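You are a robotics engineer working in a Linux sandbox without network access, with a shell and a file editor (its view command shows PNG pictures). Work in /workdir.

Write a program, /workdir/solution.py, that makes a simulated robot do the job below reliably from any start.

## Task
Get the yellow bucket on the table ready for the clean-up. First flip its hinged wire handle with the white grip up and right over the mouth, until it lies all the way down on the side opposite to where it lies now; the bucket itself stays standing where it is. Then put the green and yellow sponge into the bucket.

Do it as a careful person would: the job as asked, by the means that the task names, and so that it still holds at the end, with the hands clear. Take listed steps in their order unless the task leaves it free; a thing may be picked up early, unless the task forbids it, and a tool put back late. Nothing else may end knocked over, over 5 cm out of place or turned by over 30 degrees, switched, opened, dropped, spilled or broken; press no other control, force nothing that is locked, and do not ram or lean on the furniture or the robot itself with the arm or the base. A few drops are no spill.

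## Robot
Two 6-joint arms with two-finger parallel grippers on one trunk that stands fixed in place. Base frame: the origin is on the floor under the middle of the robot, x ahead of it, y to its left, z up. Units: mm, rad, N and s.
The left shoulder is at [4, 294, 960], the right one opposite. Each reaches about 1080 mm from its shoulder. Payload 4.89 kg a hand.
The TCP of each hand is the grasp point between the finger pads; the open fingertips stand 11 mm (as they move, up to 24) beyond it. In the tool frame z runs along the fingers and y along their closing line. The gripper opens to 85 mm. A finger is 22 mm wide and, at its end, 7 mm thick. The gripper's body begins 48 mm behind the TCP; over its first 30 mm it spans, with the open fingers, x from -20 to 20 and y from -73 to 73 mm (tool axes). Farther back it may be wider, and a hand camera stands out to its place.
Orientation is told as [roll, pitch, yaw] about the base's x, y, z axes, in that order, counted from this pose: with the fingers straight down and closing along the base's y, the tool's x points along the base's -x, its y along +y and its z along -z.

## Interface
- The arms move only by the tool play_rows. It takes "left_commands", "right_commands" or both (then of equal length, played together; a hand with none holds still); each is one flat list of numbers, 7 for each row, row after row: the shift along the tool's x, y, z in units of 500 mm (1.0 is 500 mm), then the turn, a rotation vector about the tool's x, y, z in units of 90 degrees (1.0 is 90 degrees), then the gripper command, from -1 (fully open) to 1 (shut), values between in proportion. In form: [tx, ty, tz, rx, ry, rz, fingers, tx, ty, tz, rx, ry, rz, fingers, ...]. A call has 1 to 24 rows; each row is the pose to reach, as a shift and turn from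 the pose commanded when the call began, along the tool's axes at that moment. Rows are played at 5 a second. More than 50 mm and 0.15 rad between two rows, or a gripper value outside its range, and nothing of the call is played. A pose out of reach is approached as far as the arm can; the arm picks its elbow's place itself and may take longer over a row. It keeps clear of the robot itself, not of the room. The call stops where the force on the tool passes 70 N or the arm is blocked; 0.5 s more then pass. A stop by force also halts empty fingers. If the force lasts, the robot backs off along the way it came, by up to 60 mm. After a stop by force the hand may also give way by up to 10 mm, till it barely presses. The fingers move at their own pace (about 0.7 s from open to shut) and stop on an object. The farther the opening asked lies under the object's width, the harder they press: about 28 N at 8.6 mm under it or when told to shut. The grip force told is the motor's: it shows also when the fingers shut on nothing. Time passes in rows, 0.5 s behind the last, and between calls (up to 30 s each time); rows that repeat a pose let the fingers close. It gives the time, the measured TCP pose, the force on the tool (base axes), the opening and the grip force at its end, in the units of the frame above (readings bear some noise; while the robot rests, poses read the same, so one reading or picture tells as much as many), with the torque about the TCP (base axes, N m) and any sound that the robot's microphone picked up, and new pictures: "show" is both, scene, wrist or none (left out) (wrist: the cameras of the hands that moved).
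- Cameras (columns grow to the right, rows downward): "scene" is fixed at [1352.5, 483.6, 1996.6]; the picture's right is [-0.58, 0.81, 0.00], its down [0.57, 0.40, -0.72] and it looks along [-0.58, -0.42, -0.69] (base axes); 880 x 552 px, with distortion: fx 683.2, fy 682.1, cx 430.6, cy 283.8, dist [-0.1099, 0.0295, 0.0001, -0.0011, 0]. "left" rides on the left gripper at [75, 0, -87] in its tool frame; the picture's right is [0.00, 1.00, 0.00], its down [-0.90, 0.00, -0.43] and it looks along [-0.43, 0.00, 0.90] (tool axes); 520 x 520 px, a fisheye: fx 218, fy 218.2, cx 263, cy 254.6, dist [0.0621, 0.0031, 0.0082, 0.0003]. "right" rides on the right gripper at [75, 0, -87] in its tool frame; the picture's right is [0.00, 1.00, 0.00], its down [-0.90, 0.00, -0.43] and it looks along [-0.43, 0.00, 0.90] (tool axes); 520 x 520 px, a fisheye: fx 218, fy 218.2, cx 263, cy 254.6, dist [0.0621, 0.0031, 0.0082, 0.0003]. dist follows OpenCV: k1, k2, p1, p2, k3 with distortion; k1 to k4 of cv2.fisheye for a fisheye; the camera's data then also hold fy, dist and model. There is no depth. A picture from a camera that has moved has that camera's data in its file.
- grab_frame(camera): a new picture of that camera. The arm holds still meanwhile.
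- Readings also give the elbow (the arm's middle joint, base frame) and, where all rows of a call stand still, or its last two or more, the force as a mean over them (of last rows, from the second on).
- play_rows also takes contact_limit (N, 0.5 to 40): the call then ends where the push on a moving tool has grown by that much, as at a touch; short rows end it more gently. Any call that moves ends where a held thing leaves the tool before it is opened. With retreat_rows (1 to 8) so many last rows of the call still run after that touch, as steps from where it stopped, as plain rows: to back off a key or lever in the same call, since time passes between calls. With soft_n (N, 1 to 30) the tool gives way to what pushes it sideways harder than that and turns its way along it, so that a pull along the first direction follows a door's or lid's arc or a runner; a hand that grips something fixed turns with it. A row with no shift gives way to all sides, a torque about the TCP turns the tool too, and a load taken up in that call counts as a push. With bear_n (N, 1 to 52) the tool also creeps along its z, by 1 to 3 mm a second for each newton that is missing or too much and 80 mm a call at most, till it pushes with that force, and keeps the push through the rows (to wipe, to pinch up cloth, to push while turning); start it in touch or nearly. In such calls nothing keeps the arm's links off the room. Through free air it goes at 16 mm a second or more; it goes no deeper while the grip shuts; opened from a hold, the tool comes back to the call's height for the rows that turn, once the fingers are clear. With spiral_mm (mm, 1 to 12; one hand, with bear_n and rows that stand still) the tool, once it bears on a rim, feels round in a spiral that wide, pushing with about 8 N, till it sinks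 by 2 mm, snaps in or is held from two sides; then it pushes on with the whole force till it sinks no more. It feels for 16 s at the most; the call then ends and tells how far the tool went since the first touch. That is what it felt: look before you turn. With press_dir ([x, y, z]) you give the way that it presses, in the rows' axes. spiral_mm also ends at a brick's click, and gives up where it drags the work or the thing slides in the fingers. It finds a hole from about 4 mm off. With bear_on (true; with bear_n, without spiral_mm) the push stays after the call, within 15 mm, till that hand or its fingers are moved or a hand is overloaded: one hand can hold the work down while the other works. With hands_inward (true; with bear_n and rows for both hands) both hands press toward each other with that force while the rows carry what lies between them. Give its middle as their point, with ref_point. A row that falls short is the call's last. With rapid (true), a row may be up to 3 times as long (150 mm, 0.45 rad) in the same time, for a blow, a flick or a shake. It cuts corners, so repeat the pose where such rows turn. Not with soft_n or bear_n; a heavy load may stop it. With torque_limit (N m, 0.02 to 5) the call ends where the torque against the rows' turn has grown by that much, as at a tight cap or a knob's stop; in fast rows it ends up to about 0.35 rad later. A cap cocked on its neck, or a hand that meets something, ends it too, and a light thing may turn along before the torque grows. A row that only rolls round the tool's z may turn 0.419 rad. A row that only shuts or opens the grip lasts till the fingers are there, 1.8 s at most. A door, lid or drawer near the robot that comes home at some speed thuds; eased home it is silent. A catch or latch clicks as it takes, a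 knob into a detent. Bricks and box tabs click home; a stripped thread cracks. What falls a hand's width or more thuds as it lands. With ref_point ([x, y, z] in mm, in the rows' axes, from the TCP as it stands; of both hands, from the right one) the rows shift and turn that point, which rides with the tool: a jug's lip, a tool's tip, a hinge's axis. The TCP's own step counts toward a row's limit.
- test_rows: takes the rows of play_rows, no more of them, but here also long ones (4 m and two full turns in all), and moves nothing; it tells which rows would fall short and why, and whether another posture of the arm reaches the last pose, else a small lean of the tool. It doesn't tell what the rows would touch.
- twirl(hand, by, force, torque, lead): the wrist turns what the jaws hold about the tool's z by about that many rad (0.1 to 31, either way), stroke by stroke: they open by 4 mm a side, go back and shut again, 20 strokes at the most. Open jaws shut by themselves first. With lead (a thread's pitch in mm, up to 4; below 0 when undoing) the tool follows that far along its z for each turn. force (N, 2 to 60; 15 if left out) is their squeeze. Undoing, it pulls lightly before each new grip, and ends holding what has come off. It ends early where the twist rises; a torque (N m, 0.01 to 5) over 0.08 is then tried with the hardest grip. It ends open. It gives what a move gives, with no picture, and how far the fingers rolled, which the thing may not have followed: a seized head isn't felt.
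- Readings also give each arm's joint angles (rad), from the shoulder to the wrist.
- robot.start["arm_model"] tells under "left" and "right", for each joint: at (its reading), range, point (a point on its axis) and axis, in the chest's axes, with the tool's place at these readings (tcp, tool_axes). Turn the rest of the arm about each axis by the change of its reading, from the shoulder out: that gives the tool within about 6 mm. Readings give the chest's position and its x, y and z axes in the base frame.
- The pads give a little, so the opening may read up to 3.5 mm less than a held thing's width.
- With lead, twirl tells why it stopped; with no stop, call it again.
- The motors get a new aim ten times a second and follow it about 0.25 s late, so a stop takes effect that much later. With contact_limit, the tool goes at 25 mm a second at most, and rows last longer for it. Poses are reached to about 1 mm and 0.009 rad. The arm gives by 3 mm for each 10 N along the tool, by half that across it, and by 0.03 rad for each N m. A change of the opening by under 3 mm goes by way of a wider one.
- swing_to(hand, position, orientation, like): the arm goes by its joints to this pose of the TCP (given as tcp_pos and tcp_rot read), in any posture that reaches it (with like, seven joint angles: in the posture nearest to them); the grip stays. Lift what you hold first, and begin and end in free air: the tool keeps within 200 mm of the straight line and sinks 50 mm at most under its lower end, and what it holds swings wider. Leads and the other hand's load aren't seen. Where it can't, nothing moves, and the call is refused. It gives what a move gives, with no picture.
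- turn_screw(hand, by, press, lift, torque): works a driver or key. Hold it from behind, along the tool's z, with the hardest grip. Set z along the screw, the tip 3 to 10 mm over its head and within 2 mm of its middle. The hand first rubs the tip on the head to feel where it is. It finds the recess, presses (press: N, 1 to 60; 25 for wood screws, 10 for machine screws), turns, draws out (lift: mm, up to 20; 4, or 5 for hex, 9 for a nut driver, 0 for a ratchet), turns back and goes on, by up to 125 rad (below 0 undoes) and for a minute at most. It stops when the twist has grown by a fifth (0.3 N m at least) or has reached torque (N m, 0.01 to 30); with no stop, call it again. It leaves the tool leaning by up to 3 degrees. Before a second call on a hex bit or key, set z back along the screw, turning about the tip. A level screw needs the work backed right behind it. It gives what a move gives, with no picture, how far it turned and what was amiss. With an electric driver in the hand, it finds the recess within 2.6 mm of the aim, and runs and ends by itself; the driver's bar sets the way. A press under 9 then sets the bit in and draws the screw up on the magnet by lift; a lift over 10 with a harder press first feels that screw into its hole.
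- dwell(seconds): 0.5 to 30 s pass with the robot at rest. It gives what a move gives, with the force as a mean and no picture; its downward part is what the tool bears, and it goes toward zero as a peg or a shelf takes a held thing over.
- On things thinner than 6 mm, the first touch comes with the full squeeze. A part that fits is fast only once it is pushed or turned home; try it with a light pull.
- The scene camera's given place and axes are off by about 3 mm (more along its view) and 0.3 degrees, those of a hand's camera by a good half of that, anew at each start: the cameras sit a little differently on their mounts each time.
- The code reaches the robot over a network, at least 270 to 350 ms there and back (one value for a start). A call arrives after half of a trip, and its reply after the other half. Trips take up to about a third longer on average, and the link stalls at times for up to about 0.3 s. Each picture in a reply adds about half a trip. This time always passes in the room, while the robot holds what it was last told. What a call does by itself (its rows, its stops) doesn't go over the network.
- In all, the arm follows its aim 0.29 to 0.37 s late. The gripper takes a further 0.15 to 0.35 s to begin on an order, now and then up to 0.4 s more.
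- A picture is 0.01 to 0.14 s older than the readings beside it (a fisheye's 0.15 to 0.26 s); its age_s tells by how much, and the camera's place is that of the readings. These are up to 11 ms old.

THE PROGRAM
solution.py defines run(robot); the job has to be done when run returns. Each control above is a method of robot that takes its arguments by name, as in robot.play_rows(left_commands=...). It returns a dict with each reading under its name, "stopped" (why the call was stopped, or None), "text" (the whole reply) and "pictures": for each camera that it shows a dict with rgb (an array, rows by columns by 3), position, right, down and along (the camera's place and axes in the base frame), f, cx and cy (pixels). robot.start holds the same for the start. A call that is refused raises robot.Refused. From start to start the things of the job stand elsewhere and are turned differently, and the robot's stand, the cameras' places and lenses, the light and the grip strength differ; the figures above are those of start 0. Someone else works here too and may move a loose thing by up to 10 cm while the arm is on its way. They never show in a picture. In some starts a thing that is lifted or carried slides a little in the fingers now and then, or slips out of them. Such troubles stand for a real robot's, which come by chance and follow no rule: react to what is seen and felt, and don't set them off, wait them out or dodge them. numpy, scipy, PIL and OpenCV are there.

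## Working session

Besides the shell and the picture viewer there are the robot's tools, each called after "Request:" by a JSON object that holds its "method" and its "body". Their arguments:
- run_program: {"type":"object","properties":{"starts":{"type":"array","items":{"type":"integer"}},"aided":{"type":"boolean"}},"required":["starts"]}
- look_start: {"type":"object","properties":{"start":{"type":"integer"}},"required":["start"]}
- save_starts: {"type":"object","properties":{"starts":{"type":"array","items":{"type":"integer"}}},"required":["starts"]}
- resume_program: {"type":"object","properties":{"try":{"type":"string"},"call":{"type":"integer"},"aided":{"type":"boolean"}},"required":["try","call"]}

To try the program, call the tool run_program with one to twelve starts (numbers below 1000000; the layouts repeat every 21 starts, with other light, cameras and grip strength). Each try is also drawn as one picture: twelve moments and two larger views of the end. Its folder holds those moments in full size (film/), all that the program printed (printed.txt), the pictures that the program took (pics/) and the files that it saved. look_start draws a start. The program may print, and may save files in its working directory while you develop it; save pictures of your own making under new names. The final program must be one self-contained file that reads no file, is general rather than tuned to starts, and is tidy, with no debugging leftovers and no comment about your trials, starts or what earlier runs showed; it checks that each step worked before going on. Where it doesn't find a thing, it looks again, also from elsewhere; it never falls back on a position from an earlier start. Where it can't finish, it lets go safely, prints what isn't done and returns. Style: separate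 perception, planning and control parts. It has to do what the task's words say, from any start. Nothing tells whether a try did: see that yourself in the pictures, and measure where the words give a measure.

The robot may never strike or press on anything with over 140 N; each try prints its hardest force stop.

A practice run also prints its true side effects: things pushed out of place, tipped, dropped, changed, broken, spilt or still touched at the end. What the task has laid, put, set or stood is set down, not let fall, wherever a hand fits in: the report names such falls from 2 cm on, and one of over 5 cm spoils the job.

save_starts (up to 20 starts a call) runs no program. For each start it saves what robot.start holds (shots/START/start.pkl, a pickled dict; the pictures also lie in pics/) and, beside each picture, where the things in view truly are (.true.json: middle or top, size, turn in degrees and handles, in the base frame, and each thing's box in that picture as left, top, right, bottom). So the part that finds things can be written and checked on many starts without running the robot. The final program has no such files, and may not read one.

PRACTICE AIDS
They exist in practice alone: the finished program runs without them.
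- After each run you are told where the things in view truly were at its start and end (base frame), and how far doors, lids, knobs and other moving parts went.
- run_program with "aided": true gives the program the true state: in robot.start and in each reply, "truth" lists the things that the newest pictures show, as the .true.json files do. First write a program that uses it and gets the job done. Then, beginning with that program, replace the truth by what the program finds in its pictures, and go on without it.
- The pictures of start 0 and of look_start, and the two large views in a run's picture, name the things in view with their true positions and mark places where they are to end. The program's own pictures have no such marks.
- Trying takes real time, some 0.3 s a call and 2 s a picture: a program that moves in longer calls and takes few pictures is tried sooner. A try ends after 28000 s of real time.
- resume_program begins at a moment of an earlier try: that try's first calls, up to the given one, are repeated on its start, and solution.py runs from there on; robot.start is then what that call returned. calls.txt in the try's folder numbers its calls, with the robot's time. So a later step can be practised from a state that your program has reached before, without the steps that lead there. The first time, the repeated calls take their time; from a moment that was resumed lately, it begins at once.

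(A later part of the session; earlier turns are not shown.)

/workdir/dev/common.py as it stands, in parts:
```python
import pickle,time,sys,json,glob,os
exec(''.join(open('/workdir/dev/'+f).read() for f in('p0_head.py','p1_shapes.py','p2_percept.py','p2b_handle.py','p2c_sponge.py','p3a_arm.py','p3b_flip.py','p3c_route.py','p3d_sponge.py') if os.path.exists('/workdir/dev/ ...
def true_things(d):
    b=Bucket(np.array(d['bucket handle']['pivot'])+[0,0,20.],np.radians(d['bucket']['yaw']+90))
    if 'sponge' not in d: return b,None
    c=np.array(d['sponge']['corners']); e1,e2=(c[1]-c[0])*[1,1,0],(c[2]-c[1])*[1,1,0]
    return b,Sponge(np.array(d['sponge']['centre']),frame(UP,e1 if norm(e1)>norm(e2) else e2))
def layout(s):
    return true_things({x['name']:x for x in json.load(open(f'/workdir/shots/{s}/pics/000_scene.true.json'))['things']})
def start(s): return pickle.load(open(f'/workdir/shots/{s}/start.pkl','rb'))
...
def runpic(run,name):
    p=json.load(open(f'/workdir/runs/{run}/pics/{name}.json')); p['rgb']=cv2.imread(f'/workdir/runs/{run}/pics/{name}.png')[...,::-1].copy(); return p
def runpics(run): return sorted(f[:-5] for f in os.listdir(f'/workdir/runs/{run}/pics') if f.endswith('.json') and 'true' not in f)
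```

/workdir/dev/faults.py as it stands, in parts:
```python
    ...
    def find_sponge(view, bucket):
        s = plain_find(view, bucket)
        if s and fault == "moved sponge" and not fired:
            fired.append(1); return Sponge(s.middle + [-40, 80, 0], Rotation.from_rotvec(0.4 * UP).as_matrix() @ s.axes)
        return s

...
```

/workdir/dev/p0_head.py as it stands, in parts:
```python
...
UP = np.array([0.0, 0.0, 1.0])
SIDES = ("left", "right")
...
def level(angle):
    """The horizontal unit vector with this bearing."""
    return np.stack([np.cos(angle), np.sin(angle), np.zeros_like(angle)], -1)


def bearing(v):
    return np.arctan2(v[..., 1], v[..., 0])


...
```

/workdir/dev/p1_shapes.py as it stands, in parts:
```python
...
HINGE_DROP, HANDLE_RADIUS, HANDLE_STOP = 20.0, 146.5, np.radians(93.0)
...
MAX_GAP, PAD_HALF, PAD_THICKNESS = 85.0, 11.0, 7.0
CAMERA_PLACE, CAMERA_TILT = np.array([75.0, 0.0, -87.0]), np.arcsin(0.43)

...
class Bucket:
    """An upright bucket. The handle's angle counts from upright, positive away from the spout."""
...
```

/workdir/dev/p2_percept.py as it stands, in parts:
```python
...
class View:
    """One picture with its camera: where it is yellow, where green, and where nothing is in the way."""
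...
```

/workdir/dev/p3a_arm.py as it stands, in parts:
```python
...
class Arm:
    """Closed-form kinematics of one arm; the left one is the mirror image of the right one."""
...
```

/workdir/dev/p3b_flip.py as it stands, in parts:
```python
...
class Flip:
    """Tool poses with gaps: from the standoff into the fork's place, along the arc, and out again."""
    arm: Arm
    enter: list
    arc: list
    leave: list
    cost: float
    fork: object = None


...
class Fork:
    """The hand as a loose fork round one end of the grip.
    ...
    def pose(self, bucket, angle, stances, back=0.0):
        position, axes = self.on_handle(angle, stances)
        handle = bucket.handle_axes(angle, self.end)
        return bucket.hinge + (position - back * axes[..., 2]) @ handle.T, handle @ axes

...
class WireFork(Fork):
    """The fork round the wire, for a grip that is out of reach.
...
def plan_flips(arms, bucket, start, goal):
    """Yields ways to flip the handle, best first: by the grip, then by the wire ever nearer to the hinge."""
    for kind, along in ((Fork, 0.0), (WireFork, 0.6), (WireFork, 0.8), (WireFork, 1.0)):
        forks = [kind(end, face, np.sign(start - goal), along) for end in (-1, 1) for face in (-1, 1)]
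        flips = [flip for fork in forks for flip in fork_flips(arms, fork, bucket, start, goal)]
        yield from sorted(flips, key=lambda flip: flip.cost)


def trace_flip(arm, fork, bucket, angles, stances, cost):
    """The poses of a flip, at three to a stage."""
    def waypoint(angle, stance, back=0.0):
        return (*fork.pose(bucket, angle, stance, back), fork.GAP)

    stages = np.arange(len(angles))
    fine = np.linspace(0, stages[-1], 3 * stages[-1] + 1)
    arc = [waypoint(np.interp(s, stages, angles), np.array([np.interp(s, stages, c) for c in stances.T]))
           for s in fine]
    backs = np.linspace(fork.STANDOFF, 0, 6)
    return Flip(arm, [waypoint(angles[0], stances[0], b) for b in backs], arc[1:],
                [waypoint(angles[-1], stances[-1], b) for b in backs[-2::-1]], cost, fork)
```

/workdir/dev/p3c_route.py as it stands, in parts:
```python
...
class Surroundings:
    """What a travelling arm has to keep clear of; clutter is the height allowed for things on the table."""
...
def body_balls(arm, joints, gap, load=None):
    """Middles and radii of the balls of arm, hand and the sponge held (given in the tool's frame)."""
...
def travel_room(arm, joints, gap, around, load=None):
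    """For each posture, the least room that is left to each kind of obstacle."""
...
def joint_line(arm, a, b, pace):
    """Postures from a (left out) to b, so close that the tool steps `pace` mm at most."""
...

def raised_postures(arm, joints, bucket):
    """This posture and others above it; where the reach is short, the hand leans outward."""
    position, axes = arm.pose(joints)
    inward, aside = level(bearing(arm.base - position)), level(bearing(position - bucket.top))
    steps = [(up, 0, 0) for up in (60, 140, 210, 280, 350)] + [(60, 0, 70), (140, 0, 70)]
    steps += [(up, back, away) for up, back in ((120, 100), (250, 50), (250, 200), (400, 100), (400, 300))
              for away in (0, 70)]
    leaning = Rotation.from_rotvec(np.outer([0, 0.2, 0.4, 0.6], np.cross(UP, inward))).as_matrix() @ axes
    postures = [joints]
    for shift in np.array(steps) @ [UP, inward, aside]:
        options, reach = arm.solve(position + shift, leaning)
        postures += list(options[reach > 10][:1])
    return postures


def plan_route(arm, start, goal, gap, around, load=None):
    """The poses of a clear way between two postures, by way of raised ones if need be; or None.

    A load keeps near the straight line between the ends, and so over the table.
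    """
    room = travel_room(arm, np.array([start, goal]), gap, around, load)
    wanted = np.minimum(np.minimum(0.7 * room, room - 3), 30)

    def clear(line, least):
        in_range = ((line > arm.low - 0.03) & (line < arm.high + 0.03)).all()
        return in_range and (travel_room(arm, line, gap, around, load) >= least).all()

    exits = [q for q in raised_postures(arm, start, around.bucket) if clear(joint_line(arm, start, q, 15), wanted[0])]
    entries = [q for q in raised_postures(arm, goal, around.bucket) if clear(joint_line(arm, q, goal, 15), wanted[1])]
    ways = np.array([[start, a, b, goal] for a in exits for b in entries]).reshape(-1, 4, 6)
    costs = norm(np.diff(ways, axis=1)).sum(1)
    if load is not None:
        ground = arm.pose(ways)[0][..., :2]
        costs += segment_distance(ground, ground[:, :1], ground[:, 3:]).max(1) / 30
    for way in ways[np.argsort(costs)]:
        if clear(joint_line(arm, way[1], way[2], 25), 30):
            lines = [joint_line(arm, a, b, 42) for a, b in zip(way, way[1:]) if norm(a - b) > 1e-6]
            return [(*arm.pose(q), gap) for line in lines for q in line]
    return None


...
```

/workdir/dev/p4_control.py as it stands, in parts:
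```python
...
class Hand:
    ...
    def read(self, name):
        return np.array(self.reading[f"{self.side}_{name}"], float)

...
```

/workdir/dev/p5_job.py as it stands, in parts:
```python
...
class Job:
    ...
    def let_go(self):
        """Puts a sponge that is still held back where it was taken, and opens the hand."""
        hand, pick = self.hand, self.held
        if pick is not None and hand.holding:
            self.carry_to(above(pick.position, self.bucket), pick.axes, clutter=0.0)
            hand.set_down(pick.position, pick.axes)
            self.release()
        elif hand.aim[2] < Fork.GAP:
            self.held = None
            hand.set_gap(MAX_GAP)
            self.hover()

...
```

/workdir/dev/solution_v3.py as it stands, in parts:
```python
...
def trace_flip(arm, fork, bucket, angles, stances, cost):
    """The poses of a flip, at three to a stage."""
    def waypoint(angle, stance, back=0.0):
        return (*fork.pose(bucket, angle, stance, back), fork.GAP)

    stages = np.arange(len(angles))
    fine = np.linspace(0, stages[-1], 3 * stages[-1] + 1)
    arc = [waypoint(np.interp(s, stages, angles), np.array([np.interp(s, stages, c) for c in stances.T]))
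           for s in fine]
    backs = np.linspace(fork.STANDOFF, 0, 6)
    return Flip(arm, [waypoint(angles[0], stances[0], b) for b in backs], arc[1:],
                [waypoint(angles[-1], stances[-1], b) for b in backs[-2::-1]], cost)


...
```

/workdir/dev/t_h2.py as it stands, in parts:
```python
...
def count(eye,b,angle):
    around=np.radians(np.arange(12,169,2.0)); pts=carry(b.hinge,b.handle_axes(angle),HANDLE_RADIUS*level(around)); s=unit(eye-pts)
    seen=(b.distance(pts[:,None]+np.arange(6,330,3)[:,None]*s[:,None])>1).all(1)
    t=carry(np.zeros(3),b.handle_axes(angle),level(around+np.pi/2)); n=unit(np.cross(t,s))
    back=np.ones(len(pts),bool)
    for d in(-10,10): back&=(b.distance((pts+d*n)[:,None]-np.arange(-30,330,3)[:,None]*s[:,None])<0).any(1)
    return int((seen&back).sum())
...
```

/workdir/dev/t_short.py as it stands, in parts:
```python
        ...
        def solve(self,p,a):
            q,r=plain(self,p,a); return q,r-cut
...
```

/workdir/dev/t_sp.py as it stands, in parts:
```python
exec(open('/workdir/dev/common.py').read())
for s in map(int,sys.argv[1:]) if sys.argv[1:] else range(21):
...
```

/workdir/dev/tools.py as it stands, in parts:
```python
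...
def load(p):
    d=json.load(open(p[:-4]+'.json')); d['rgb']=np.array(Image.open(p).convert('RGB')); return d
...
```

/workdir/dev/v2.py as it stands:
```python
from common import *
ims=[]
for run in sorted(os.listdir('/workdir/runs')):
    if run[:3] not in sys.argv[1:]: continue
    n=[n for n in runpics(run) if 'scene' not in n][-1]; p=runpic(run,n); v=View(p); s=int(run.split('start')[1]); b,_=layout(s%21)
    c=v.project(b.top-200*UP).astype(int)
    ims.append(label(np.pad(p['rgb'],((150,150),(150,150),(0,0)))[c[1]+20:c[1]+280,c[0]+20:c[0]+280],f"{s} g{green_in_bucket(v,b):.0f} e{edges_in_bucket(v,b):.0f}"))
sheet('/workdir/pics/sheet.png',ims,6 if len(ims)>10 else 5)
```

```bash
cd /workdir/dev; sed -i 's/(WireFork, 0.6), (WireFork, 0.8), (WireFork, 1.0))/(WireFork, 0.6), (WireFork, 0.8))/' p3b_flip.py
cat > t_back.py <<'E'
from common import *
st=start(0); arms=[Arm(st,x) for x in SIDES]
for x,y,sp in ((921,-183,-19),(852,-102,-5)):
    b=Bucket(np.r_[x,y,1045.],np.radians(sp))
    def around(arm,angle,clutter=100.):
        o=arms[1-arms.index(arm)]; return Surroundings(b,[angle],body_balls(o,Arm.PARKED,MAX_GAP),clutter)
    for f in itertools.islice(plan_flips(arms,b,HANDLE_STOP,-HANDLE_STOP),4):
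        a=f.arm; q=a.solve(*f.leave[-1][:2])[0]
        there=plan_route(a,Arm.PARKED,a.solve(*f.enter[0][:2])[0],MAX_GAP,around(a,HANDLE_STOP)) is not None
        back=plan_route(a,q,Arm.PARKED,MAX_GAP,around(a,-HANDLE_STOP)) is not None
        print(x,y,a.side,f.fork,round(f.cost,1),there,back,'pos',f.leave[-1][0],'z',f.leave[-1][1][:,2],'q',q.round(2),'room',travel_room(a,q,MAX_GAP,around(a,-HANDLE_STOP)))
        if not back:
            room=travel_room(a,q,MAX_GAP,around(a,-HANDLE_STOP)); wanted=np.minimum(np.minimum(.7*room,room-3),30)
            for r in raised_postures(a,q,b):
                l=joint_line(a,q,r,15)
                print('    ',a.pose(r)[0]-a.pose(q)[0],travel_room(a,l,MAX_GAP,around(a,-HANDLE_STOP)).min(0),wanted, travel_room(a,joint_line(a,r,Arm.PARKED,25),MAX_GAP,around(a,-HANDLE_STOP)).min(0))
E
python t_back.py
```

```text
921 -183 right Fork(end=-1, face=-1, side=np.float64(1.0), along=0.0) 8.6 True False pos [1039.2 -313.6 1038.4] z [ 0.6  0.8 -0.4] q [-0.2  1.1  0.7  2.6  0.5  1.2] room [ 13.2 102.1 494.5 799.6  76.1]
     [0. 0. 0.] [ 13.2 102.1 494.5 799.6  76.1] [ 9.2 30.  30.  30.  30. ] [  8.2 126.9 190.9 585.   84.2]
     [-0.  0. 60.] [  2.7 114.1 488.3 792.7  76.1] [ 9.2 30.  30.  30.  30. ] [ 39.9 186.1 190.9 585.   84.8]
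     [  0.   0. 140.] [  4.8 116.  488.  792.4  76.1] [ 9.2 30.  30.  30.  30. ] [109.8 234.3 190.9 585.   85.9]
     [-99.4 -10.8 120. ] [ -1.7 114.5 421.3 754.5  69.7] [ 9.2 30.  30.  30.  30. ] [ 89.5 246.5 190.9 585.   82.8]
     [-52.4 -62.7 120. ] [  7.5 114.4 463.3 786.9  64. ] [ 9.2 30.  30.  30.  30. ] [109.3 246.2 190.9 585.   76. ]
     [-49.7  -5.4 250. ] [  3.9 116.3 455.5 768.9  73.1] [ 9.2 30.  30.  30.  30. ] [211.7 302.9 190.9 585.   86.1]
     [-198.8  -21.6  250. ] [  2.4 115.7 340.7 714.2  62.1] [ 9.2 30.  30.  30.  30. ] [218.6 369.5 190.9 585.   82.8]
     [-151.9  -73.5  250. ] [  5.7 115.2 385.9 758.5  57.1] [ 9.2 30.  30.  30.  30. ] [225.1 371.1 190.9 585.   77.4]
     [-99.4 -10.8 400. ] [  4.5 116.1 458.4 740.6  51.5] [ 9.2 30.  30.  30.  30. ] [274.6 314.  190.9 585.   69.9]
     [-298.2  -32.5  400. ] [  4.4 116.  278.9 683.3  53.6] [ 9.2 30.  30.  30.  30. ] [310.  432.5 190.9 585.   74.4]
     [-251.3  -84.4  400. ] [  6.  115.9 329.1 736.8  49.9] [ 9.2 30.  30.  30.  30. ] [311.5 424.5 190.9 585.   71.3]
921 -183 right Fork(end=-1, face=1, side=np.float64(1.0), along=0.0) 227.5 True True pos [1016.6 -295.5 1075.4] z [ 0.4  0.8 -0.5] q [-0.2  1.1  0.5  1.9  0.6  2.6] room [ 36.8 159.4 480.3 781.2  94.1]
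921 -183 right WireFork(end=-1, face=-1, side=np.float64(1.0), along=0.6) 867.4 True True pos [ 954.6 -354.1 1142.7] z [ 0.4  0.8 -0.5] q [-0.3  0.8  0.8  2.   0.5 -0.6] room [ 92.7 226.2 441.4 769.2  78.5]
921 -183 right WireFork(end=-1, face=1, side=np.float64(1.0), along=0.6) 867.4 True True pos [ 954.6 -354.1 1142.7] z [ 0.4  0.8 -0.5] q [-0.3  0.8  0.8  2.   0.5  2.5] room [ 92.7 228.2 441.4 769.2  78.5]
852 -102 right Fork(end=-1, face=-1, side=np.float64(1.0), along=0.0) 6.3 True False pos [ 998.3 -200.2 1038.4] z [ 0.4  0.9 -0.4] q [-0.1  1.1  0.7  2.4  0.4  1. ] room [ 13.2 102.1 464.  755.5  58.4]
     [0. 0. 0.] [ 13.2 102.1 464.  755.5  58.4] [ 9.2 30.  30.  30.  30. ] [  8.4 125.3 190.9 585.   67. ]
     [ 0. -0. 60.] [  2.8 114.  457.9 749.7  58.4] [ 9.2 30.  30.  30.  30. ] [ 39.5 184.9 190.9 585.   67.9]
     [  0.  -0. 140.] [  5.  116.  457.5 732.8  58.4] [ 9.2 30.  30.  30.  30. ] [109.2 250.1 190.9 585.   69. ]
     [-97.4 -22.8 120. ] [ -2.6 114.4 393.9 699.8  53.5] [ 9.2 30.  30.  30.  30. ] [ 84.4 243.9 190.9 585.   67. ]
     [-39.2 -61.8 120. ] [  6.5 114.3 438.4 750.4  50.7] [ 9.2 30.  30.  30.  30. ] [102.4 244.6 190.9 585.   63.2]
     [-48.7 -11.4 250. ] [  4.  116.3 428.9 690.5  56. ] [ 9.2 30.  30.  30.  30. ] [208.7 310.2 190.9 585.   69.7]
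     [-194.7  -45.7  250. ] [  1.3 115.7 322.1 644.2  48.6] [ 9.2 30.  30.  30.  30. ] [211.7 367.2 190.9 585.   70.3]
     [-136.6  -84.7  250. ] [  4.4 115.1 370.2 704.7  46.8] [ 9.2 30.  30.  30.  30. ] [214.6 367.2 190.9 585.   64.9]
     [-97.4 -22.8 400. ] [  4.4 116.5 419.5 663.3  39. ] [ 9.2 30.  30.  30.  30. ] [271.3 337.7 190.9 585.   59.8]
     [-292.1  -68.5  400. ] [  4.1 116.  277.7 625.2  44.9] [ 9.2 30.  30.  30.  30. ] [303.  432.5 190.9 585.   66.4]
     [-233.9 -107.5  400. ] [  5.7 115.8 333.3 681.   44.4] [ 9.2 30.  30.  30.  30. ] [303.3 417.8 190.9 585.   63.5]
852 -102 right Fork(end=-1, face=1, side=np.float64(1.0), along=0.0) 225.4 True True pos [ 981.9 -180.5 1084.4] z [ 0.2  0.8 -0.6] q [-0.1  1.1  0.4  1.7  0.7  2.9] room [ 32.1 161.6 451.7 737.3  62.7]
852 -102 left Fork(end=1, face=-1, side=np.float64(1.0), along=0.0) 1087.5 True True pos [ 912.7  -30.7 1168. ] z [ 0.2 -0.9 -0.3] q [ 0.1  1.   0.6  2.4  0.5 -0.4] room [ 68.3 224.9 384.4 548.8  69.3]
852 -102 left Fork(end=1, face=1, side=np.float64(1.0), along=0.0) 1087.5 True True pos [ 912.7  -30.7 1168. ] z [ 0.2 -0.9 -0.3] q [0.1 1.  0.6 2.4 0.5 2.8] room [ 95.6 230.6 384.4 548.8  69.3]
```

```bash
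cd /workdir/dev; python - <<'E'
s=open('p3c_route.py').read()
old=s[s.index('def raised_postures'):s.index('def plan_route')]
new='''def raised_postures(arm, joints, bucket):
    """This posture and others above or behind it; where the reach is short, the hand leans outward."""
    position, axes = arm.pose(joints)
    inward, aside = level(bearing(arm.base - position)), level(bearing(position - bucket.top))
    steps = [(up, 0, 0) for up in (60, 140, 210, 280, 350)] + [(60, 0, 70), (140, 0, 70)]
    steps += [(up, back, away) for up, back in ((120, 100), (250, 50), (250, 200), (400, 100), (400, 300))
              for away in (0, 70)]
    shifts = np.vstack([np.array(steps) @ [UP, inward, aside], np.outer([0, 60], UP) - 80 * axes[:, 2]])
    leaning = Rotation.from_rotvec(np.outer([0, 0.2, 0.4, 0.6], np.cross(UP, inward))).as_matrix() @ axes
    postures = [joints]
    for shift in shifts:
        options, reach = arm.solve(position + shift, leaning)
        postures += list(options[reach > 10][:1])
    return postures


'''
open('p3c_route.py','w').write(s.replace(old,new))
E
python t_back.py | cut -c1-200; (python t_mc.py 1 40 > /tmp/mc1.txt &  python t_mc.py 2 40 > /tmp/mc2.txt; wait); grep -c ^ok /tmp/mc1.txt /tmp/mc2.txt; grep -h BAD /tmp/mc1.txt /tmp/mc2.txt
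```

```text
921 -183 right Fork(end=-1, face=-1, side=np.float64(1.0), along=0.0) 8.6 True True pos [1039.2 -313.6 1038.4] z [ 0.6  0.8 -0.4] q [-0.2  1.1  0.7  2.6  0.5  1.2] room [ 13.2 102.1 494.5 799.6  76.1]
921 -183 right Fork(end=-1, face=1, side=np.float64(1.0), along=0.0) 227.5 True True pos [1016.6 -295.5 1075.4] z [ 0.4  0.8 -0.5] q [-0.2  1.1  0.5  1.9  0.6  2.6] room [ 36.8 159.4 480.3 781.2  94.1
921 -183 right WireFork(end=-1, face=-1, side=np.float64(1.0), along=0.6) 867.4 True True pos [ 954.6 -354.1 1142.7] z [ 0.4  0.8 -0.5] q [-0.3  0.8  0.8  2.   0.5 -0.6] room [ 92.7 226.2 441.4 769.2 
921 -183 right WireFork(end=-1, face=1, side=np.float64(1.0), along=0.6) 867.4 True True pos [ 954.6 -354.1 1142.7] z [ 0.4  0.8 -0.5] q [-0.3  0.8  0.8  2.   0.5  2.5] room [ 92.7 228.2 441.4 769.2  
852 -102 right Fork(end=-1, face=-1, side=np.float64(1.0), along=0.0) 6.3 True True pos [ 998.3 -200.2 1038.4] z [ 0.4  0.9 -0.4] q [-0.1  1.1  0.7  2.4  0.4  1. ] room [ 13.2 102.1 464.  755.5  58.4]
852 -102 right Fork(end=-1, face=1, side=np.float64(1.0), along=0.0) 225.4 True True pos [ 981.9 -180.5 1084.4] z [ 0.2  0.8 -0.6] q [-0.1  1.1  0.4  1.7  0.7  2.9] room [ 32.1 161.6 451.7 737.3  62.7
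852 -102 left Fork(end=1, face=-1, side=np.float64(1.0), along=0.0) 1087.5 True True pos [ 912.7  -30.7 1168. ] z [ 0.2 -0.9 -0.3] q [ 0.1  1.   0.6  2.4  0.5 -0.4] room [ 68.3 224.9 384.4 548.8  69.3
852 -102 left Fork(end=1, face=1, side=np.float64(1.0), along=0.0) 1087.5 True True pos [ 912.7  -30.7 1168. ] z [ 0.2 -0.9 -0.3] q [0.1 1.  0.6 2.4 0.5 2.8] room [ 95.6 230.6 384.4 548.8  69.3]
/tmp/mc1.txt:36
/tmp/mc2.txt:35
BAD [1094. -394.  663. -134.] spout -122 flip ('right', 0.6, 873) back True looks True low None route None
BAD [ 967. -178.  628.  158.] spout 4 flip None back None looks True low 0 route True
BAD [1062. -360.  859.    2.] spout -40 flip ('right', 0.0, 1090) back True looks True low 28 route True
BAD [ 972. -209.  626.   53.] spout 4 flip None back None looks True low 0 route True
BAD [990. -55. 471. 177.] spout 36 flip ('left', 0.0, 1087) back True looks True low 40 route True
BAD [974. -49. 612. 215.] spout -4 flip ('right', 0.8, 870) back True looks True low 28 route True
BAD [ 987. -225.  723.  211.] spout -161 flip None back None looks True low 0 route True
BAD [ 914. -241.  679. -114.] spout -176 flip None back None looks True low 0 route True
BAD [1060. -267.  576.  170.] spout -29 flip ('right', 0.6, 869) back True looks True low None route None
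```

```bash
cd /workdir/dev; cat > t_real.py <<'E'
from common import *
for s in map(int,sys.argv[1:]):
    st=start(s); arms=[Arm(st,x) for x in SIDES]; b,sp=layout(s)
    h=[x for x in json.load(open(f'/workdir/shots/{s}/pics/000_scene.true.json'))['things'] if x['name']=='bucket handle'][0]
    a0=np.sign(h['now'])*HANDLE_STOP
    def around(arm,angle,clutter=100.):
        o=arms[1-arms.index(arm)]; return Surroundings(b,[angle],body_balls(o,Arm.PARKED,MAX_GAP),clutter)
    out=[]
    for f in itertools.islice(plan_flips(arms,b,a0,-a0),3):
        there=plan_route(f.arm,Arm.PARKED,f.arm.solve(*f.enter[0][:2])[0],MAX_GAP,around(f.arm,a0)) is not None
        back=plan_route(f.arm,f.arm.solve(*f.leave[-1][:2])[0],Arm.PARKED,MAX_GAP,around(f.arm,-a0)) is not None
        out.append((f.arm.side[0],f.fork.along,round(f.cost,1),there,back))
    print(s,b.top,'spout %4.0f'%np.degrees(b.spout),'now',round(h['now']),'sponge',sp.middle,out,flush=True)
E
(python t_real.py $(seq 0 10) > /tmp/r1.txt & python t_real.py $(seq 11 20) > /tmp/r2.txt; wait); cat /tmp/r1.txt /tmp/r2.txt
```

```text
0 [ 838. -136. 1045.] spout  134 now 93 sponge [500. 244. 796.] [('r', 0.0, np.float64(1.7), True, True), ('r', 0.0, np.float64(2.7), True, True), ('r', 0.6, np.float64(866.4), True, True)]
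1 [ 902. -121. 1045.] spout  238 now 93 sponge [667. 148. 796.] [('l', 0.0, np.float64(1.2), True, True), ('l', 0.0, np.float64(441.6), True, True), ('l', 0.6, np.float64(866.4), True, True)]
2 [ 876. -128. 1045.] spout  256 now 93 sponge [396. 277. 796.] [('l', 0.0, np.float64(3.3), True, True), ('r', 0.0, np.float64(5.4), True, True), ('l', 0.0, np.float64(6.7), True, True)]
3 [ 864.  -68. 1045.] spout  231 now 93 sponge [530. 105. 796.] [('l', 0.0, np.float64(1.2), True, True), ('l', 0.0, np.float64(7.3), True, True), ('l', 0.6, np.float64(866.4), True, True)]
4 [ 839.  -56. 1045.] spout   60 now 93 sponge [560. 317. 796.] [('l', 0.0, np.float64(1.2), True, True), ('l', 0.0, np.float64(3.3), True, True), ('r', 0.0, np.float64(223.3), True, True)]
5 [ 809. -143. 1045.] spout  247 now 93 sponge [561. 192. 796.] [('l', 0.0, np.float64(1.4), True, True), ('r', 0.0, np.float64(3.9), True, True), ('l', 0.0, np.float64(4.2), True, True)]
6 [ 711.  -68. 1045.] spout   60 now 93 sponge [445. 166. 796.] [('l', 0.0, np.float64(1.3), True, True), ('l', 0.0, np.float64(2.1), True, True), ('r', 0.0, np.float64(5.3), True, True)]
7 [ 904. -273. 1045.] spout  137 now 93 sponge [646. -31. 796.] [('r', 0.0, np.float64(2.0), True, True), ('r', 0.0, np.float64(4.4), True, True), ('r', 0.6, np.float64(866.7), True, True)]
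8 [ 860. -193. 1045.] spout  253 now 93 sponge [471. 190. 796.] [('r', 0.0, np.float64(3.8), True, True), ('l', 0.0, np.float64(5.1), True, True), ('l', 0.0, np.float64(13.6), True, True)]
9 [ 931. -134. 1045.] spout  221 now 93 sponge [578.  87. 796.] [('l', 0.0, np.float64(7.4), True, True), ('l', 0.6, np.float64(866.4), True, True), ('l', 0.8, np.float64(866.3), True, True)]
10 [ 893. -113. 1045.] spout  217 now 93 sponge [590.  24. 796.] [('l', 0.0, np.float64(2.9), True, True), ('l', 0.6, np.float64(866.4), True, True), ('l', 0.8, np.float64(866.3), True, True)]
11 [ 991. -157. 1045.] spout   99 now 93 sponge [653. 227. 796.] [('r', 0.0, np.float64(1.2), True, True), ('r', 0.0, np.float64(5.6), True, True), ('r', 0.6, np.float64(866.4), True, True)]
12 [ 752.   37. 1045.] spout  -44 now 93 sponge [515. 200. 796.] [('r', 0.0, np.float64(1.4), True, True), ('r', 0.0, np.float64(2.0), True, True), ('l', 0.0, np.float64(222.5), True, True)]
13 [ 845. -135. 1045.] spout  -84 now 93 sponge [629. 213. 796.] [('r', 0.0, np.float64(1.6), True, True), ('r', 0.0, np.float64(2.4), True, True), ('l', 0.0, np.float64(440.9), True, True)]
14 [ 938. -221. 1045.] spout   45 now 93 sponge [552. 173. 796.] [('r', 0.0, np.float64(441.9), True, True), ('r', 0.0, np.float64(448.1), True, True), ('l', 0.6, np.float64(866.4), True, True)]
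15 [1025. -240. 1045.] spout  124 now 93 sponge [448. 104. 796.] [('r', 0.0, np.float64(3.2), True, True), ('r', 0.6, np.float64(866.4), True, True), ('r', 0.8, np.float64(866.3), True, True)]
16 [ 910. -113. 1045.] spout   56 now 93 sponge [716. 105. 796.] [('l', 0.0, np.float64(1.2), True, True), ('l', 0.0, np.float64(220.0), True, True), ('r', 0.0, np.float64(439.4), True, True)]
17 [ 850.   28. 1045.] spout   48 now 93 sponge [426. 433. 796.] [('l', 0.0, np.float64(1.4), True, True), ('l', 0.0, np.float64(1.9), True, True), ('l', 0.6, np.float64(866.4), True, True)]
18 [ 909.  -33. 1045.] spout  139 now 93 sponge [660. 111. 796.] [('r', 0.0, np.float64(1.5), True, True), ('r', 0.0, np.float64(6.4), True, True), ('r', 0.6, np.float64(866.4), True, True)]
19 [ 829.  -33. 1045.] spout  -26 now 93 sponge [341. 241. 796.] [('r', 0.0, np.float64(1.9), True, True), ('r', 0.0, np.float64(4.2), True, True), ('r', 0.6, np.float64(866.6), True, True)]
20 [ 905.  -96. 1045.] spout  -19 now 93 sponge [605. 175. 796.] [('r', 0.0, np.float64(6.6), True, True), ('r', 0.0, np.float64(224.8), True, True), ('r', 0.6, np.float64(867.0), True, True)]
```

```bash
cd /workdir/dev; python - <<'E'
s=open('p3b_flip.py').read()
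s=s.replace("    cost: float\n    fork: object = None\n","    cost: float\n").replace("for b in backs[-2::-1]], cost, fork)","for b in backs[-2::-1]], cost)")
open('p3b_flip.py','w').write(s)
s=open('p5_job.py').read()
s=s.replace("elif hand.aim[2] < Fork.GAP:","elif hand.aim[2] < WireFork.GAP:")
open('p5_job.py','w').write(s)
s=open('common.py').read()
s+='''
_trace=trace_flip
def trace_flip(arm,fork,*a):
    f=_trace(arm,fork,*a); f.fork=fork; return f
'''
open('common.py','w').write(s)
E
cat > build.sh <<'E'
cd /workdir/dev
python - "$@" <<'P'
import sys
parts = "p0_head p1_shapes p2_percept p2b_handle p2c_sponge p3a_arm p3b_flip p3c_route p3d_sponge p4_control p5_job"
files = [p + ".py" for p in parts.split()] + sys.argv[1:]
open("../solution.py", "w").write("\n\n\n".join(open(f).read().strip("\n") for f in files) + "\n")
P
E
sh build.sh; cd ..; wc -l solution.py; awk 'length>120{print FILENAME": "FNR}' solution.py; python -m pyflakes solution.py; python -m pycodestyle --max-line-length=120 solution.py; grep -n "open(\|truth\|pickle\|json\|print(" solution.py; grep -n "#" solution.py
python - <<'E'
import ast,re
src=open('/workdir/solution.py').read(); t=ast.parse(src)
names=set()
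for n in ast.walk(t):
    if isinstance(n,(ast.FunctionDef,ast.ClassDef)): names.add(n.name)
    if isinstance(n,ast.Name) and isinstance(n.ctx,ast.Store): names.add(n.id)
    if isinstance(n,ast.Attribute) and isinstance(n.ctx,ast.Store): names.add(n.attr)
    if isinstance(n,ast.arg): names.add(n.arg)
    if isinstance(n,ast.alias): names.add((n.asname or n.name))
print('used once:',[n for n in names if len(re.findall(r'\b'+re.escape(n)+r'\b',src))<2])
print('3+ blank lines:',[src[:m.start()].count('\n') for m in re.finditer(r'\n\n\n\n',src)], 'trailing ws:', len(re.findall(r' +\n',src)))
E
```

```text
1453 solution.py
1174:                print(f"Setback: {trouble}.")
1330:                    print("The sponge fell into the bucket before it could be set down.")
1447:            print(f"Done: {steps.pop(0)[0]}.")
1449:        print(f"Not done: {' and '.join(step[0] for step in steps)} ({trouble}).")
1453:        print(f"Not done: clearing the hands ({trouble}).")
23:# ----------------------------------------------------------------------------- geometry
73:# ----------------------------------------------------------------------------- shapes
76:RIM_RINGS, WALL_RINGS = ((137.0, 0.0), (RIM_RADIUS, -8.0)), ((132.0, -12.0), (103.0, -262.0))  # radius, height
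194:# ----------------------------------------------------------------------------- perception
208:    FINGERTIP_ROW, LENS_RADIUS = 22, 250  # px from the centre of a hand camera's picture
510:# ----------------------------------------------------------------------------- planning
515:    BEND_RANGE = (0.25, 2.57)  # between a straight wrist and the fingers meeting the forearm
526:        self.low[2] = -np.inf  # a stretched elbow is told by the reach
636:    end: int  # which end of the grip it takes
637:    face: int  # which way the camera faces
638:    side: int  # on which side the handle starts
639:    along: float = 0.0  # how far round toward the hinge it sits
642:    CROWN = np.radians(42.0)  # within this of upright, either finger may have to bear the handle
643:    LEAVING = np.radians([25.0, 95.0])  # how far past upright the handle may be left
1049:# ----------------------------------------------------------------------------- control
1146:# ----------------------------------------------------------------------------- the job
1157:        self.bucket_in_scene = None  # as the scene camera has it; None while the bucket is to be measured
1181:    # Getting about
1210:    # Looking
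1277:    # The handle
1322:    # The sponge
1421:    # Letting go
used once: ['gaussian_filter1d', 'CAMERA_TILT', 'map_coordinates', 'least_squares', 'run']
3+ blank lines: [] trailing ws: 0
python3.13: No module named pyflakes
python3.13: No module named pycodestyle
```

```bash
cd /workdir/dev; sed -i '/^from scipy.ndimage import/d;/^from scipy.optimize import/d' p0_head.py
sed -i 's/^CAMERA_PLACE, CAMERA_TILT = np.array(\[75.0, 0.0, -87.0\]), np.arcsin(0.43)/CAMERA_PLACE = np.array([75.0, 0.0, -87.0])/' p1_shapes.py
sh build.sh; cd ..; head -16 solution.py; grep -n CAMERA_ solution.py; python -c "import solution"; rm -rf __pycache__; cp solution.py dev/solution_v4.py; md5sum solution.py
python - <<'E'
# untried numbers covering each layout once
used={77777,5001,31415,271828,904211,55001,660123,12345,480017,77798,480038,200,20301,333333,909,45678,150150,7007,818181}
import random; random.seed(4)
out=[]
for l in range(21):
    n=21*random.randrange(100,47000)+l; assert n not in used; out.append(n)
print(out)
E
```

```text
"""Flip the yellow bucket's handle to its other side, then put the sponge into the bucket.

Parts: shapes of the things, perception, planning, control, and the job that joins them.
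Lengths are in mm and angles in rad, in the robot's base frame unless a name says otherwise.
"""
import itertools
from dataclasses import dataclass, replace

import cv2
import numpy as np
from scipy.spatial.transform import Rotation

UP = np.array([0.0, 0.0, 1.0])
SIDES = ("left", "right")


81:CAMERA_PLACE = np.array([75.0, 0.0, -87.0])
586:        camera = segment_distance(position + axes @ CAMERA_PLACE, knee, first)
879:        position = target + (distance * radius)[:, None] * outward - axes @ CAMERA_PLACE
31b17b1b27e61a33c4ae49b689782bef  solution.py
[326949, 419497, 144083, 547179, 661147, 215381, 126090, 93646, 29366, 554787, 758215, 400355, 83088, 307537, 718214, 740706, 497905, 382889, 239733, 148237, 362312]
```

Request:
{"method": "run_program", "body": {"starts": [326949,419497,144083,547179,661147,215381,126090,93646,29366,554787,758215]}}

```text
start 326949: the program ran to its end; ended at 153 s after 64 calls; force stops 0; side effects: none; picture: runs/036_start326949/film.png
truly, at the start (base frame, mm): bucket handle middle [930.0, -232.0, 1018.0], turned to 93.0 degrees (shut 93.0, open -93.0); sponge middle [500.0, 244.0, 796.0]; bucket middle [838.0, -136.0, 912.0], turned 44.0 degrees
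truly, at the end (base frame, mm): bucket handle middle [746.0, -42.0, 1018.0], turned to -93.0 degrees (shut 93.0, open -93.0); sponge middle [803.0, -155.0, 831.0]; bucket middle [838.0, -137.0, 912.0], turned 44.0 degrees
truly, parts that move: bucket handle turns from 93 (shut) to -93 (open) degrees: 93 at the start, -93 to 93 on the way, -93 at the end
Done: flipping the handle.
Done: putting the sponge in.

start 419497: the program ran to its end; ended at 172 s after 68 calls; force stops 0; side effects: none; picture: runs/036_start419497/film.png
truly, at the start (base frame, mm): bucket handle middle [972.0, -9.0, 1018.0], turned to 93.0 degrees (shut 93.0, open -93.0); sponge middle [667.0, 148.0, 796.0]; bucket middle [902.0, -121.0, 912.0], turned 148.0 degrees
truly, at the end (base frame, mm): bucket handle middle [831.0, -233.0, 1018.0], turned to -93.0 degrees (shut 93.0, open -93.0); sponge middle [882.0, -140.0, 831.0]; bucket middle [901.0, -121.0, 912.0], turned 148.0 degrees
truly, parts that move: bucket handle turns from 93 (shut) to -93 (open) degrees: 93 at the start, -93 to 93 on the way, -93 at the end
Done: flipping the handle.
Done: putting the sponge in.

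start 144083: the program ran to its end; ended at 167 s after 67 calls; force stops 0; side effects: none; picture: runs/036_start144083/film.png
truly, at the start (base frame, mm): bucket handle middle [909.0, 0.0, 1018.0], turned to 93.0 degrees (shut 93.0, open -93.0); sponge middle [396.0, 277.0, 796.0]; bucket middle [876.0, -128.0, 912.0], turned 166.0 degrees
truly, at the end (base frame, mm): bucket handle middle [844.0, -255.0, 1018.0], turned to -93.0 degrees (shut 93.0, open -93.0); sponge middle [867.0, -144.0, 831.0]; bucket middle [877.0, -126.0, 912.0], turned 165.0 degrees
truly, parts that move: bucket handle turns from 93 (shut) to -93 (open) degrees: 93 at the start, -93 to 93 on the way, -93 at the end
Done: flipping the handle.
Done: putting the sponge in.

start 547179: the program ran to its end; ended at 151 s after 61 calls; force stops 0; side effects: none; picture: runs/036_start547179/film.png
truly, at the start (base frame, mm): bucket handle middle [947.0, 36.0, 1018.0], turned to 93.0 degrees (shut 93.0, open -93.0); sponge middle [530.0, 105.0, 796.0]; bucket middle [864.0, -68.0, 912.0], turned 141.0 degrees
truly, at the end (base frame, mm): bucket handle middle [781.0, -171.0, 1018.0], turned to -93.0 degrees (shut 93.0, open -93.0); bucket middle [864.0, -68.0, 912.0], turned 141.0 degrees
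truly, parts that move: bucket handle turns from 93 (shut) to -93 (open) degrees: 93 at the start, -93 to 93 on the way, -93 at the end
Done: flipping the handle.
Done: putting the sponge in.

start 661147: the program ran to its end; ended at 174 s after 71 calls; force stops 0; side effects: none; picture: runs/036_start661147/film.png
truly, at the start (base frame, mm): bucket handle middle [773.0, -171.0, 1018.0], turned to 93.0 degrees (shut 93.0, open -93.0); sponge middle [560.0, 317.0, 796.0]; bucket middle [839.0, -56.0, 912.0], turned -30.0 degrees
truly, at the end (base frame, mm): bucket handle middle [904.0, 59.0, 1018.0], turned to -93.0 degrees (shut 93.0, open -93.0); sponge middle [826.0, -53.0, 831.0]; bucket middle [839.0, -56.0, 912.0], turned -30.0 degrees
truly, parts that move: bucket handle turns from 93 (shut) to -93 (open) degrees: 93 at the start, -93 to 93 on the way, -93 at the end
Done: flipping the handle.
Setback: the sponge is not seen where it was.
Done: putting the sponge in.

start 215381: the program ran to its end; ended at 154 s after 61 calls; force stops 0; side effects: none; picture: runs/036_start215381/film.png
truly, at the start (base frame, mm): bucket handle middle [862.0, -21.0, 1018.0], turned to 93.0 degrees (shut 93.0, open -93.0); sponge middle [561.0, 192.0, 796.0]; bucket middle [809.0, -143.0, 912.0], turned 157.0 degrees
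truly, at the end (base frame, mm): bucket handle middle [757.0, -264.0, 1018.0], turned to -93.0 degrees (shut 93.0, open -93.0); sponge middle [805.0, -158.0, 831.0]; bucket middle [810.0, -142.0, 912.0], turned 156.0 degrees
truly, parts that move: bucket handle turns from 93 (shut) to -93 (open) degrees: 93 at the start, -93 to 93 on the way, -93 at the end
Done: flipping the handle.
Done: putting the sponge in.

start 126090: the program ran to its end; ended at 167 s after 67 calls; force stops 0; side effects: none; picture: runs/036_start126090/film.png
truly, at the start (base frame, mm): bucket handle middle [645.0, -183.0, 1018.0], turned to 93.0 degrees (shut 93.0, open -93.0); sponge middle [445.0, 166.0, 796.0]; bucket middle [711.0, -68.0, 912.0], turned -30.0 degrees
truly, at the end (base frame, mm): bucket handle middle [777.0, 48.0, 1018.0], turned to -93.0 degrees (shut 93.0, open -93.0); sponge middle [683.0, -92.0, 831.0]; bucket middle [711.0, -68.0, 912.0], turned -30.0 degrees
truly, parts that move: bucket handle turns from 93 (shut) to -93 (open) degrees: 93 at the start, -93 to 93 on the way, -93 at the end
Done: flipping the handle.
Done: putting the sponge in.

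start 93646: the program ran to its end; ended at 161 s after 63 calls; force stops 0; side effects: none; picture: runs/036_start93646/film.png
truly, at the start (base frame, mm): bucket handle middle [1001.0, -363.0, 1018.0], turned to 93.0 degrees (shut 93.0, open -93.0); sponge middle [646.0, -31.0, 796.0]; bucket middle [904.0, -273.0, 912.0], turned 47.0 degrees
truly, at the end (base frame, mm): bucket handle middle [805.0, -183.0, 1018.0], turned to -93.0 degrees (shut 93.0, open -93.0); sponge middle [877.0, -286.0, 831.0]; bucket middle [903.0, -272.0, 912.0], turned 48.0 degrees
truly, parts that move: bucket handle turns from 93 (shut) to -93 (open) degrees: 93 at the start, -93 to 93 on the way, -93 at the end
Done: flipping the handle.
Done: putting the sponge in.

start 29366: the program ran to its end; ended at 165 s after 64 calls; force stops 0; side effects: none; picture: runs/036_start29366/film.png
truly, at the start (base frame, mm): bucket handle middle [898.0, -66.0, 1018.0], turned to 93.0 degrees (shut 93.0, open -93.0); sponge middle [471.0, 190.0, 796.0]; bucket middle [860.0, -193.0, 912.0], turned 163.0 degrees
truly, at the end (base frame, mm): bucket handle middle [822.0, -321.0, 1018.0], turned to -93.0 degrees (shut 93.0, open -93.0); sponge middle [825.0, -211.0, 831.0]; bucket middle [860.0, -194.0, 912.0], turned 163.0 degrees
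truly, parts that move: bucket handle turns from 93 (shut) to -93 (open) degrees: 93 at the start, -93 to 93 on the way, -93 at the end
Done: flipping the handle.
Done: putting the sponge in.

start 554787: the program ran to its end; ended at 177 s after 68 calls; force stops 0; side effects: none; picture: runs/036_start554787/film.png
truly, at the start (base frame, mm): bucket handle middle [1031.0, -46.0, 1018.0], turned to 93.0 degrees (shut 93.0, open -93.0); sponge middle [578.0, 87.0, 796.0]; bucket middle [931.0, -134.0, 912.0], turned 131.0 degrees
truly, at the end (base frame, mm): bucket handle middle [832.0, -221.0, 1018.0], turned to -93.0 degrees (shut 93.0, open -93.0); sponge middle [911.0, -136.0, 831.0]; bucket middle [931.0, -134.0, 912.0], turned 131.0 degrees
truly, parts that move: bucket handle turns from 93 (shut) to -93 (open) degrees: 93 at the start, -93 to 93 on the way, -93 at the end
Done: flipping the handle.
Done: putting the sponge in.

start 758215: the program ran to its end; ended at 193 s after 73 calls; force stops 0; side effects: none; picture: runs/036_start758215/film.png
truly, at the start (base frame, mm): bucket handle middle [999.0, -33.0, 1018.0], turned to 93.0 degrees (shut 93.0, open -93.0); sponge middle [590.0, 24.0, 796.0]; bucket middle [893.0, -113.0, 912.0], turned 127.0 degrees
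truly, at the end (base frame, mm): bucket handle middle [787.0, -193.0, 1018.0], turned to -93.0 degrees (shut 93.0, open -93.0); sponge middle [873.0, -121.0, 831.0]; bucket middle [893.0, -114.0, 912.0], turned 127.0 degrees
truly, parts that move: bucket handle turns from 93 (shut) to -93 (open) degrees: 93 at the start, -93 to 93 on the way, -93 at the end
Done: flipping the handle.
Done: putting the sponge in.
```

```bash
cd /workdir; python dev/v2.py 036; cat dev/v1.py; cat runs/036_start661147/calls.txt | cut -c1-120 | sed -n 1,75p; ls runs/036_start661147/pics | grep png
```

```text
from common import *
import sys
run=sys.argv[1]; names=runpics(run); 
lo,hi=int(sys.argv[2]),int(sys.argv[3])
names=[n for n in names if lo<=int(n[:3])<=hi]
print(names)
sheet('/workdir/pics/sheet.png',[label(runpic(run,n)['rgb'],n) for n in names],int(sys.argv[4]) if len(sys.argv)>4 else 3,520)
1 0.2 s grab_frame
2 3.3 s play_rows
3 7.0 s play_rows
4 7.3 s grab_frame
5 11.9 s play_rows
6 15.7 s play_rows
7 16.0 s grab_frame
8 17.1 s grab_frame
9 17.7 s grab_frame
10 18.3 s grab_frame
11 23.9 s play_rows
12 24.3 s grab_frame
13 29.5 s play_rows
14 29.8 s grab_frame
15 37.3 s play_rows
16 37.6 s grab_frame
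17 41.2 s play_rows
18 41.6 s grab_frame
19 47.4 s play_rows
20 52.9 s play_rows
21 55.1 s play_rows
22 55.4 s grab_frame
23 56.0 s grab_frame
24 56.7 s grab_frame
25 57.3 s grab_frame
26 57.9 s grab_frame
27 63.5 s play_rows
28 68.8 s play_rows
29 69.1 s grab_frame
30 77.8 s play_rows
31 81.9 s play_rows
32 82.3 s grab_frame
33 83.0 s grab_frame
34 83.6 s grab_frame
35 84.2 s grab_frame
36 92.1 s play_rows
37 96.8 s play_rows
38 97.2 s grab_frame
39 98.8 s play_rows
40 104.5 s play_rows
41 104.8 s grab_frame
42 107.1 s play_rows
43 109.2 s play_rows
44 114.7 s play_rows
45 116.2 s play_rows
46 118.7 s play_rows
47 120.7 s play_rows
48 122.2 s play_rows
49 123.7 s play_rows
50 124.0 s grab_frame
51 124.7 s grab_frame
52 125.3 s grab_frame
53 133.5 s play_rows
54 133.8 s grab_frame
55 135.5 s play_rows
56 138.7 s play_rows
57 139.0 s grab_frame
58 141.6 s play_rows
59 143.3 s play_rows
60 148.8 s play_rows
61 149.1 s grab_frame
62 152.9 s play_rows
63 155.7 s play_rows
64 157.6 s play_rows
65 159.2 s play_rows
66 161.3 s play_rows
67 165.0 s play_rows
68 167.3 s play_rows
69 167.7 s grab_frame
70 168.4 s grab_frame
71 173.8 s play_rows
000_left.png
000_right.png
000_scene.png
001_scene.png
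005_right.png
009_right.png
010_scene.png
011_right.png
012_right.png
015_scene.png
018_left.png
021_left.png
023_left.png
029_left.png
030_left.png
031_left.png
032_left.png
033_scene.png
038_right.png
042_left.png
043_left.png
045_scene.png
046_left.png
050_left.png
055_left.png
066_left.png
067_scene.png
068_left.png
071_left.png
074_left.png
079_left.png
089_left.png
090_left.png
```

View /workdir/pics/sheet.png

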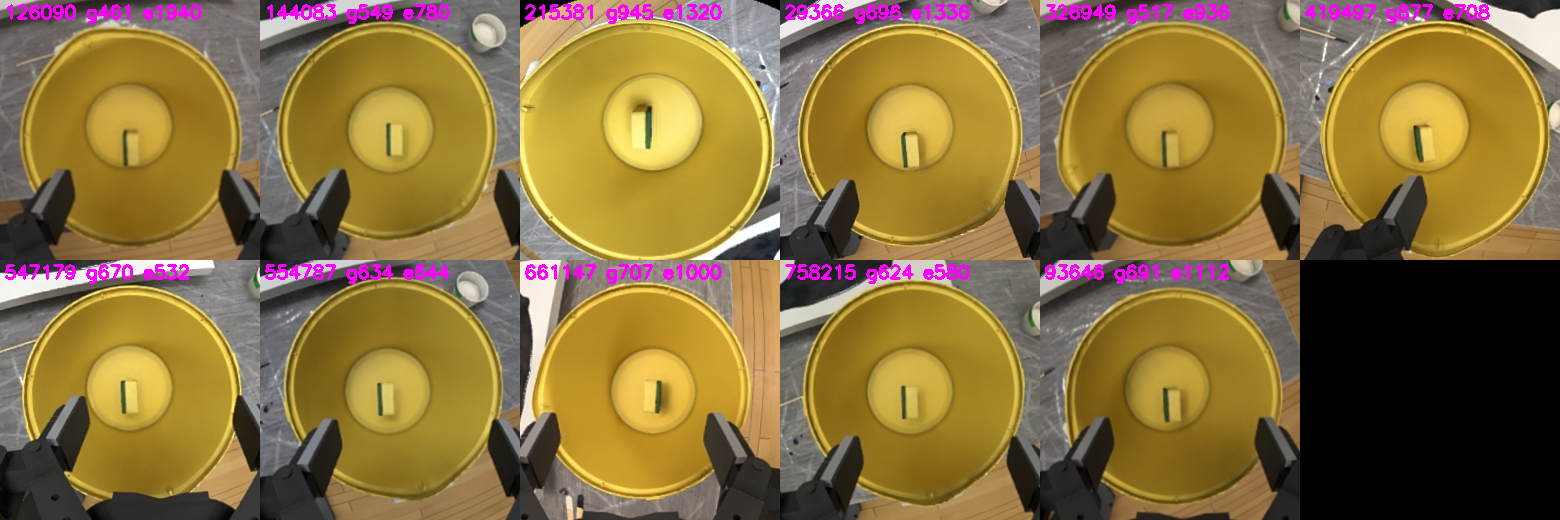

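```bash
cd /workdir/dev; python v1.py 036_start661147 30 50 3; python - <<'E'
from common import *
b,sp=layout(4); print('true',sp.middle,np.degrees(bearing(sp.axes[:,0])))
for n in runpics('036_start661147'):
    if 29<=int(n[:3])<=56:
        s=find_sponge(View(runpic('036_start661147',n)),b); print(n,s and (s.middle,s.upright_axis,np.degrees(bearing(s.axes[:,0])).round()))
E
```

```text
['030_left', '031_left', '032_left', '033_scene', '038_right', '042_left', '043_left', '045_scene', '046_left', '050_left']
true [560. 317. 796.] 149.145795494103
029_left None
030_left None
031_left None
032_left None
033_scene None
038_right (array([574.8, 325.9, 796. ]), 2, np.float64(127.0))
042_left (array([558.5, 315.3, 796. ]), 2, np.float64(149.0))
043_left (array([558.1, 315.3, 796. ]), 2, np.float64(149.0))
045_scene (array([555.7, 315.6, 796. ]), 2, np.float64(148.0))
046_left (array([558.4, 315.8, 796. ]), 2, np.float64(150.0))
050_left (array([558.7, 320.4, 796. ]), 2, np.float64(148.0))
055_left (array([559.8, 318.9, 796. ]), 2, np.float64(149.0))
```

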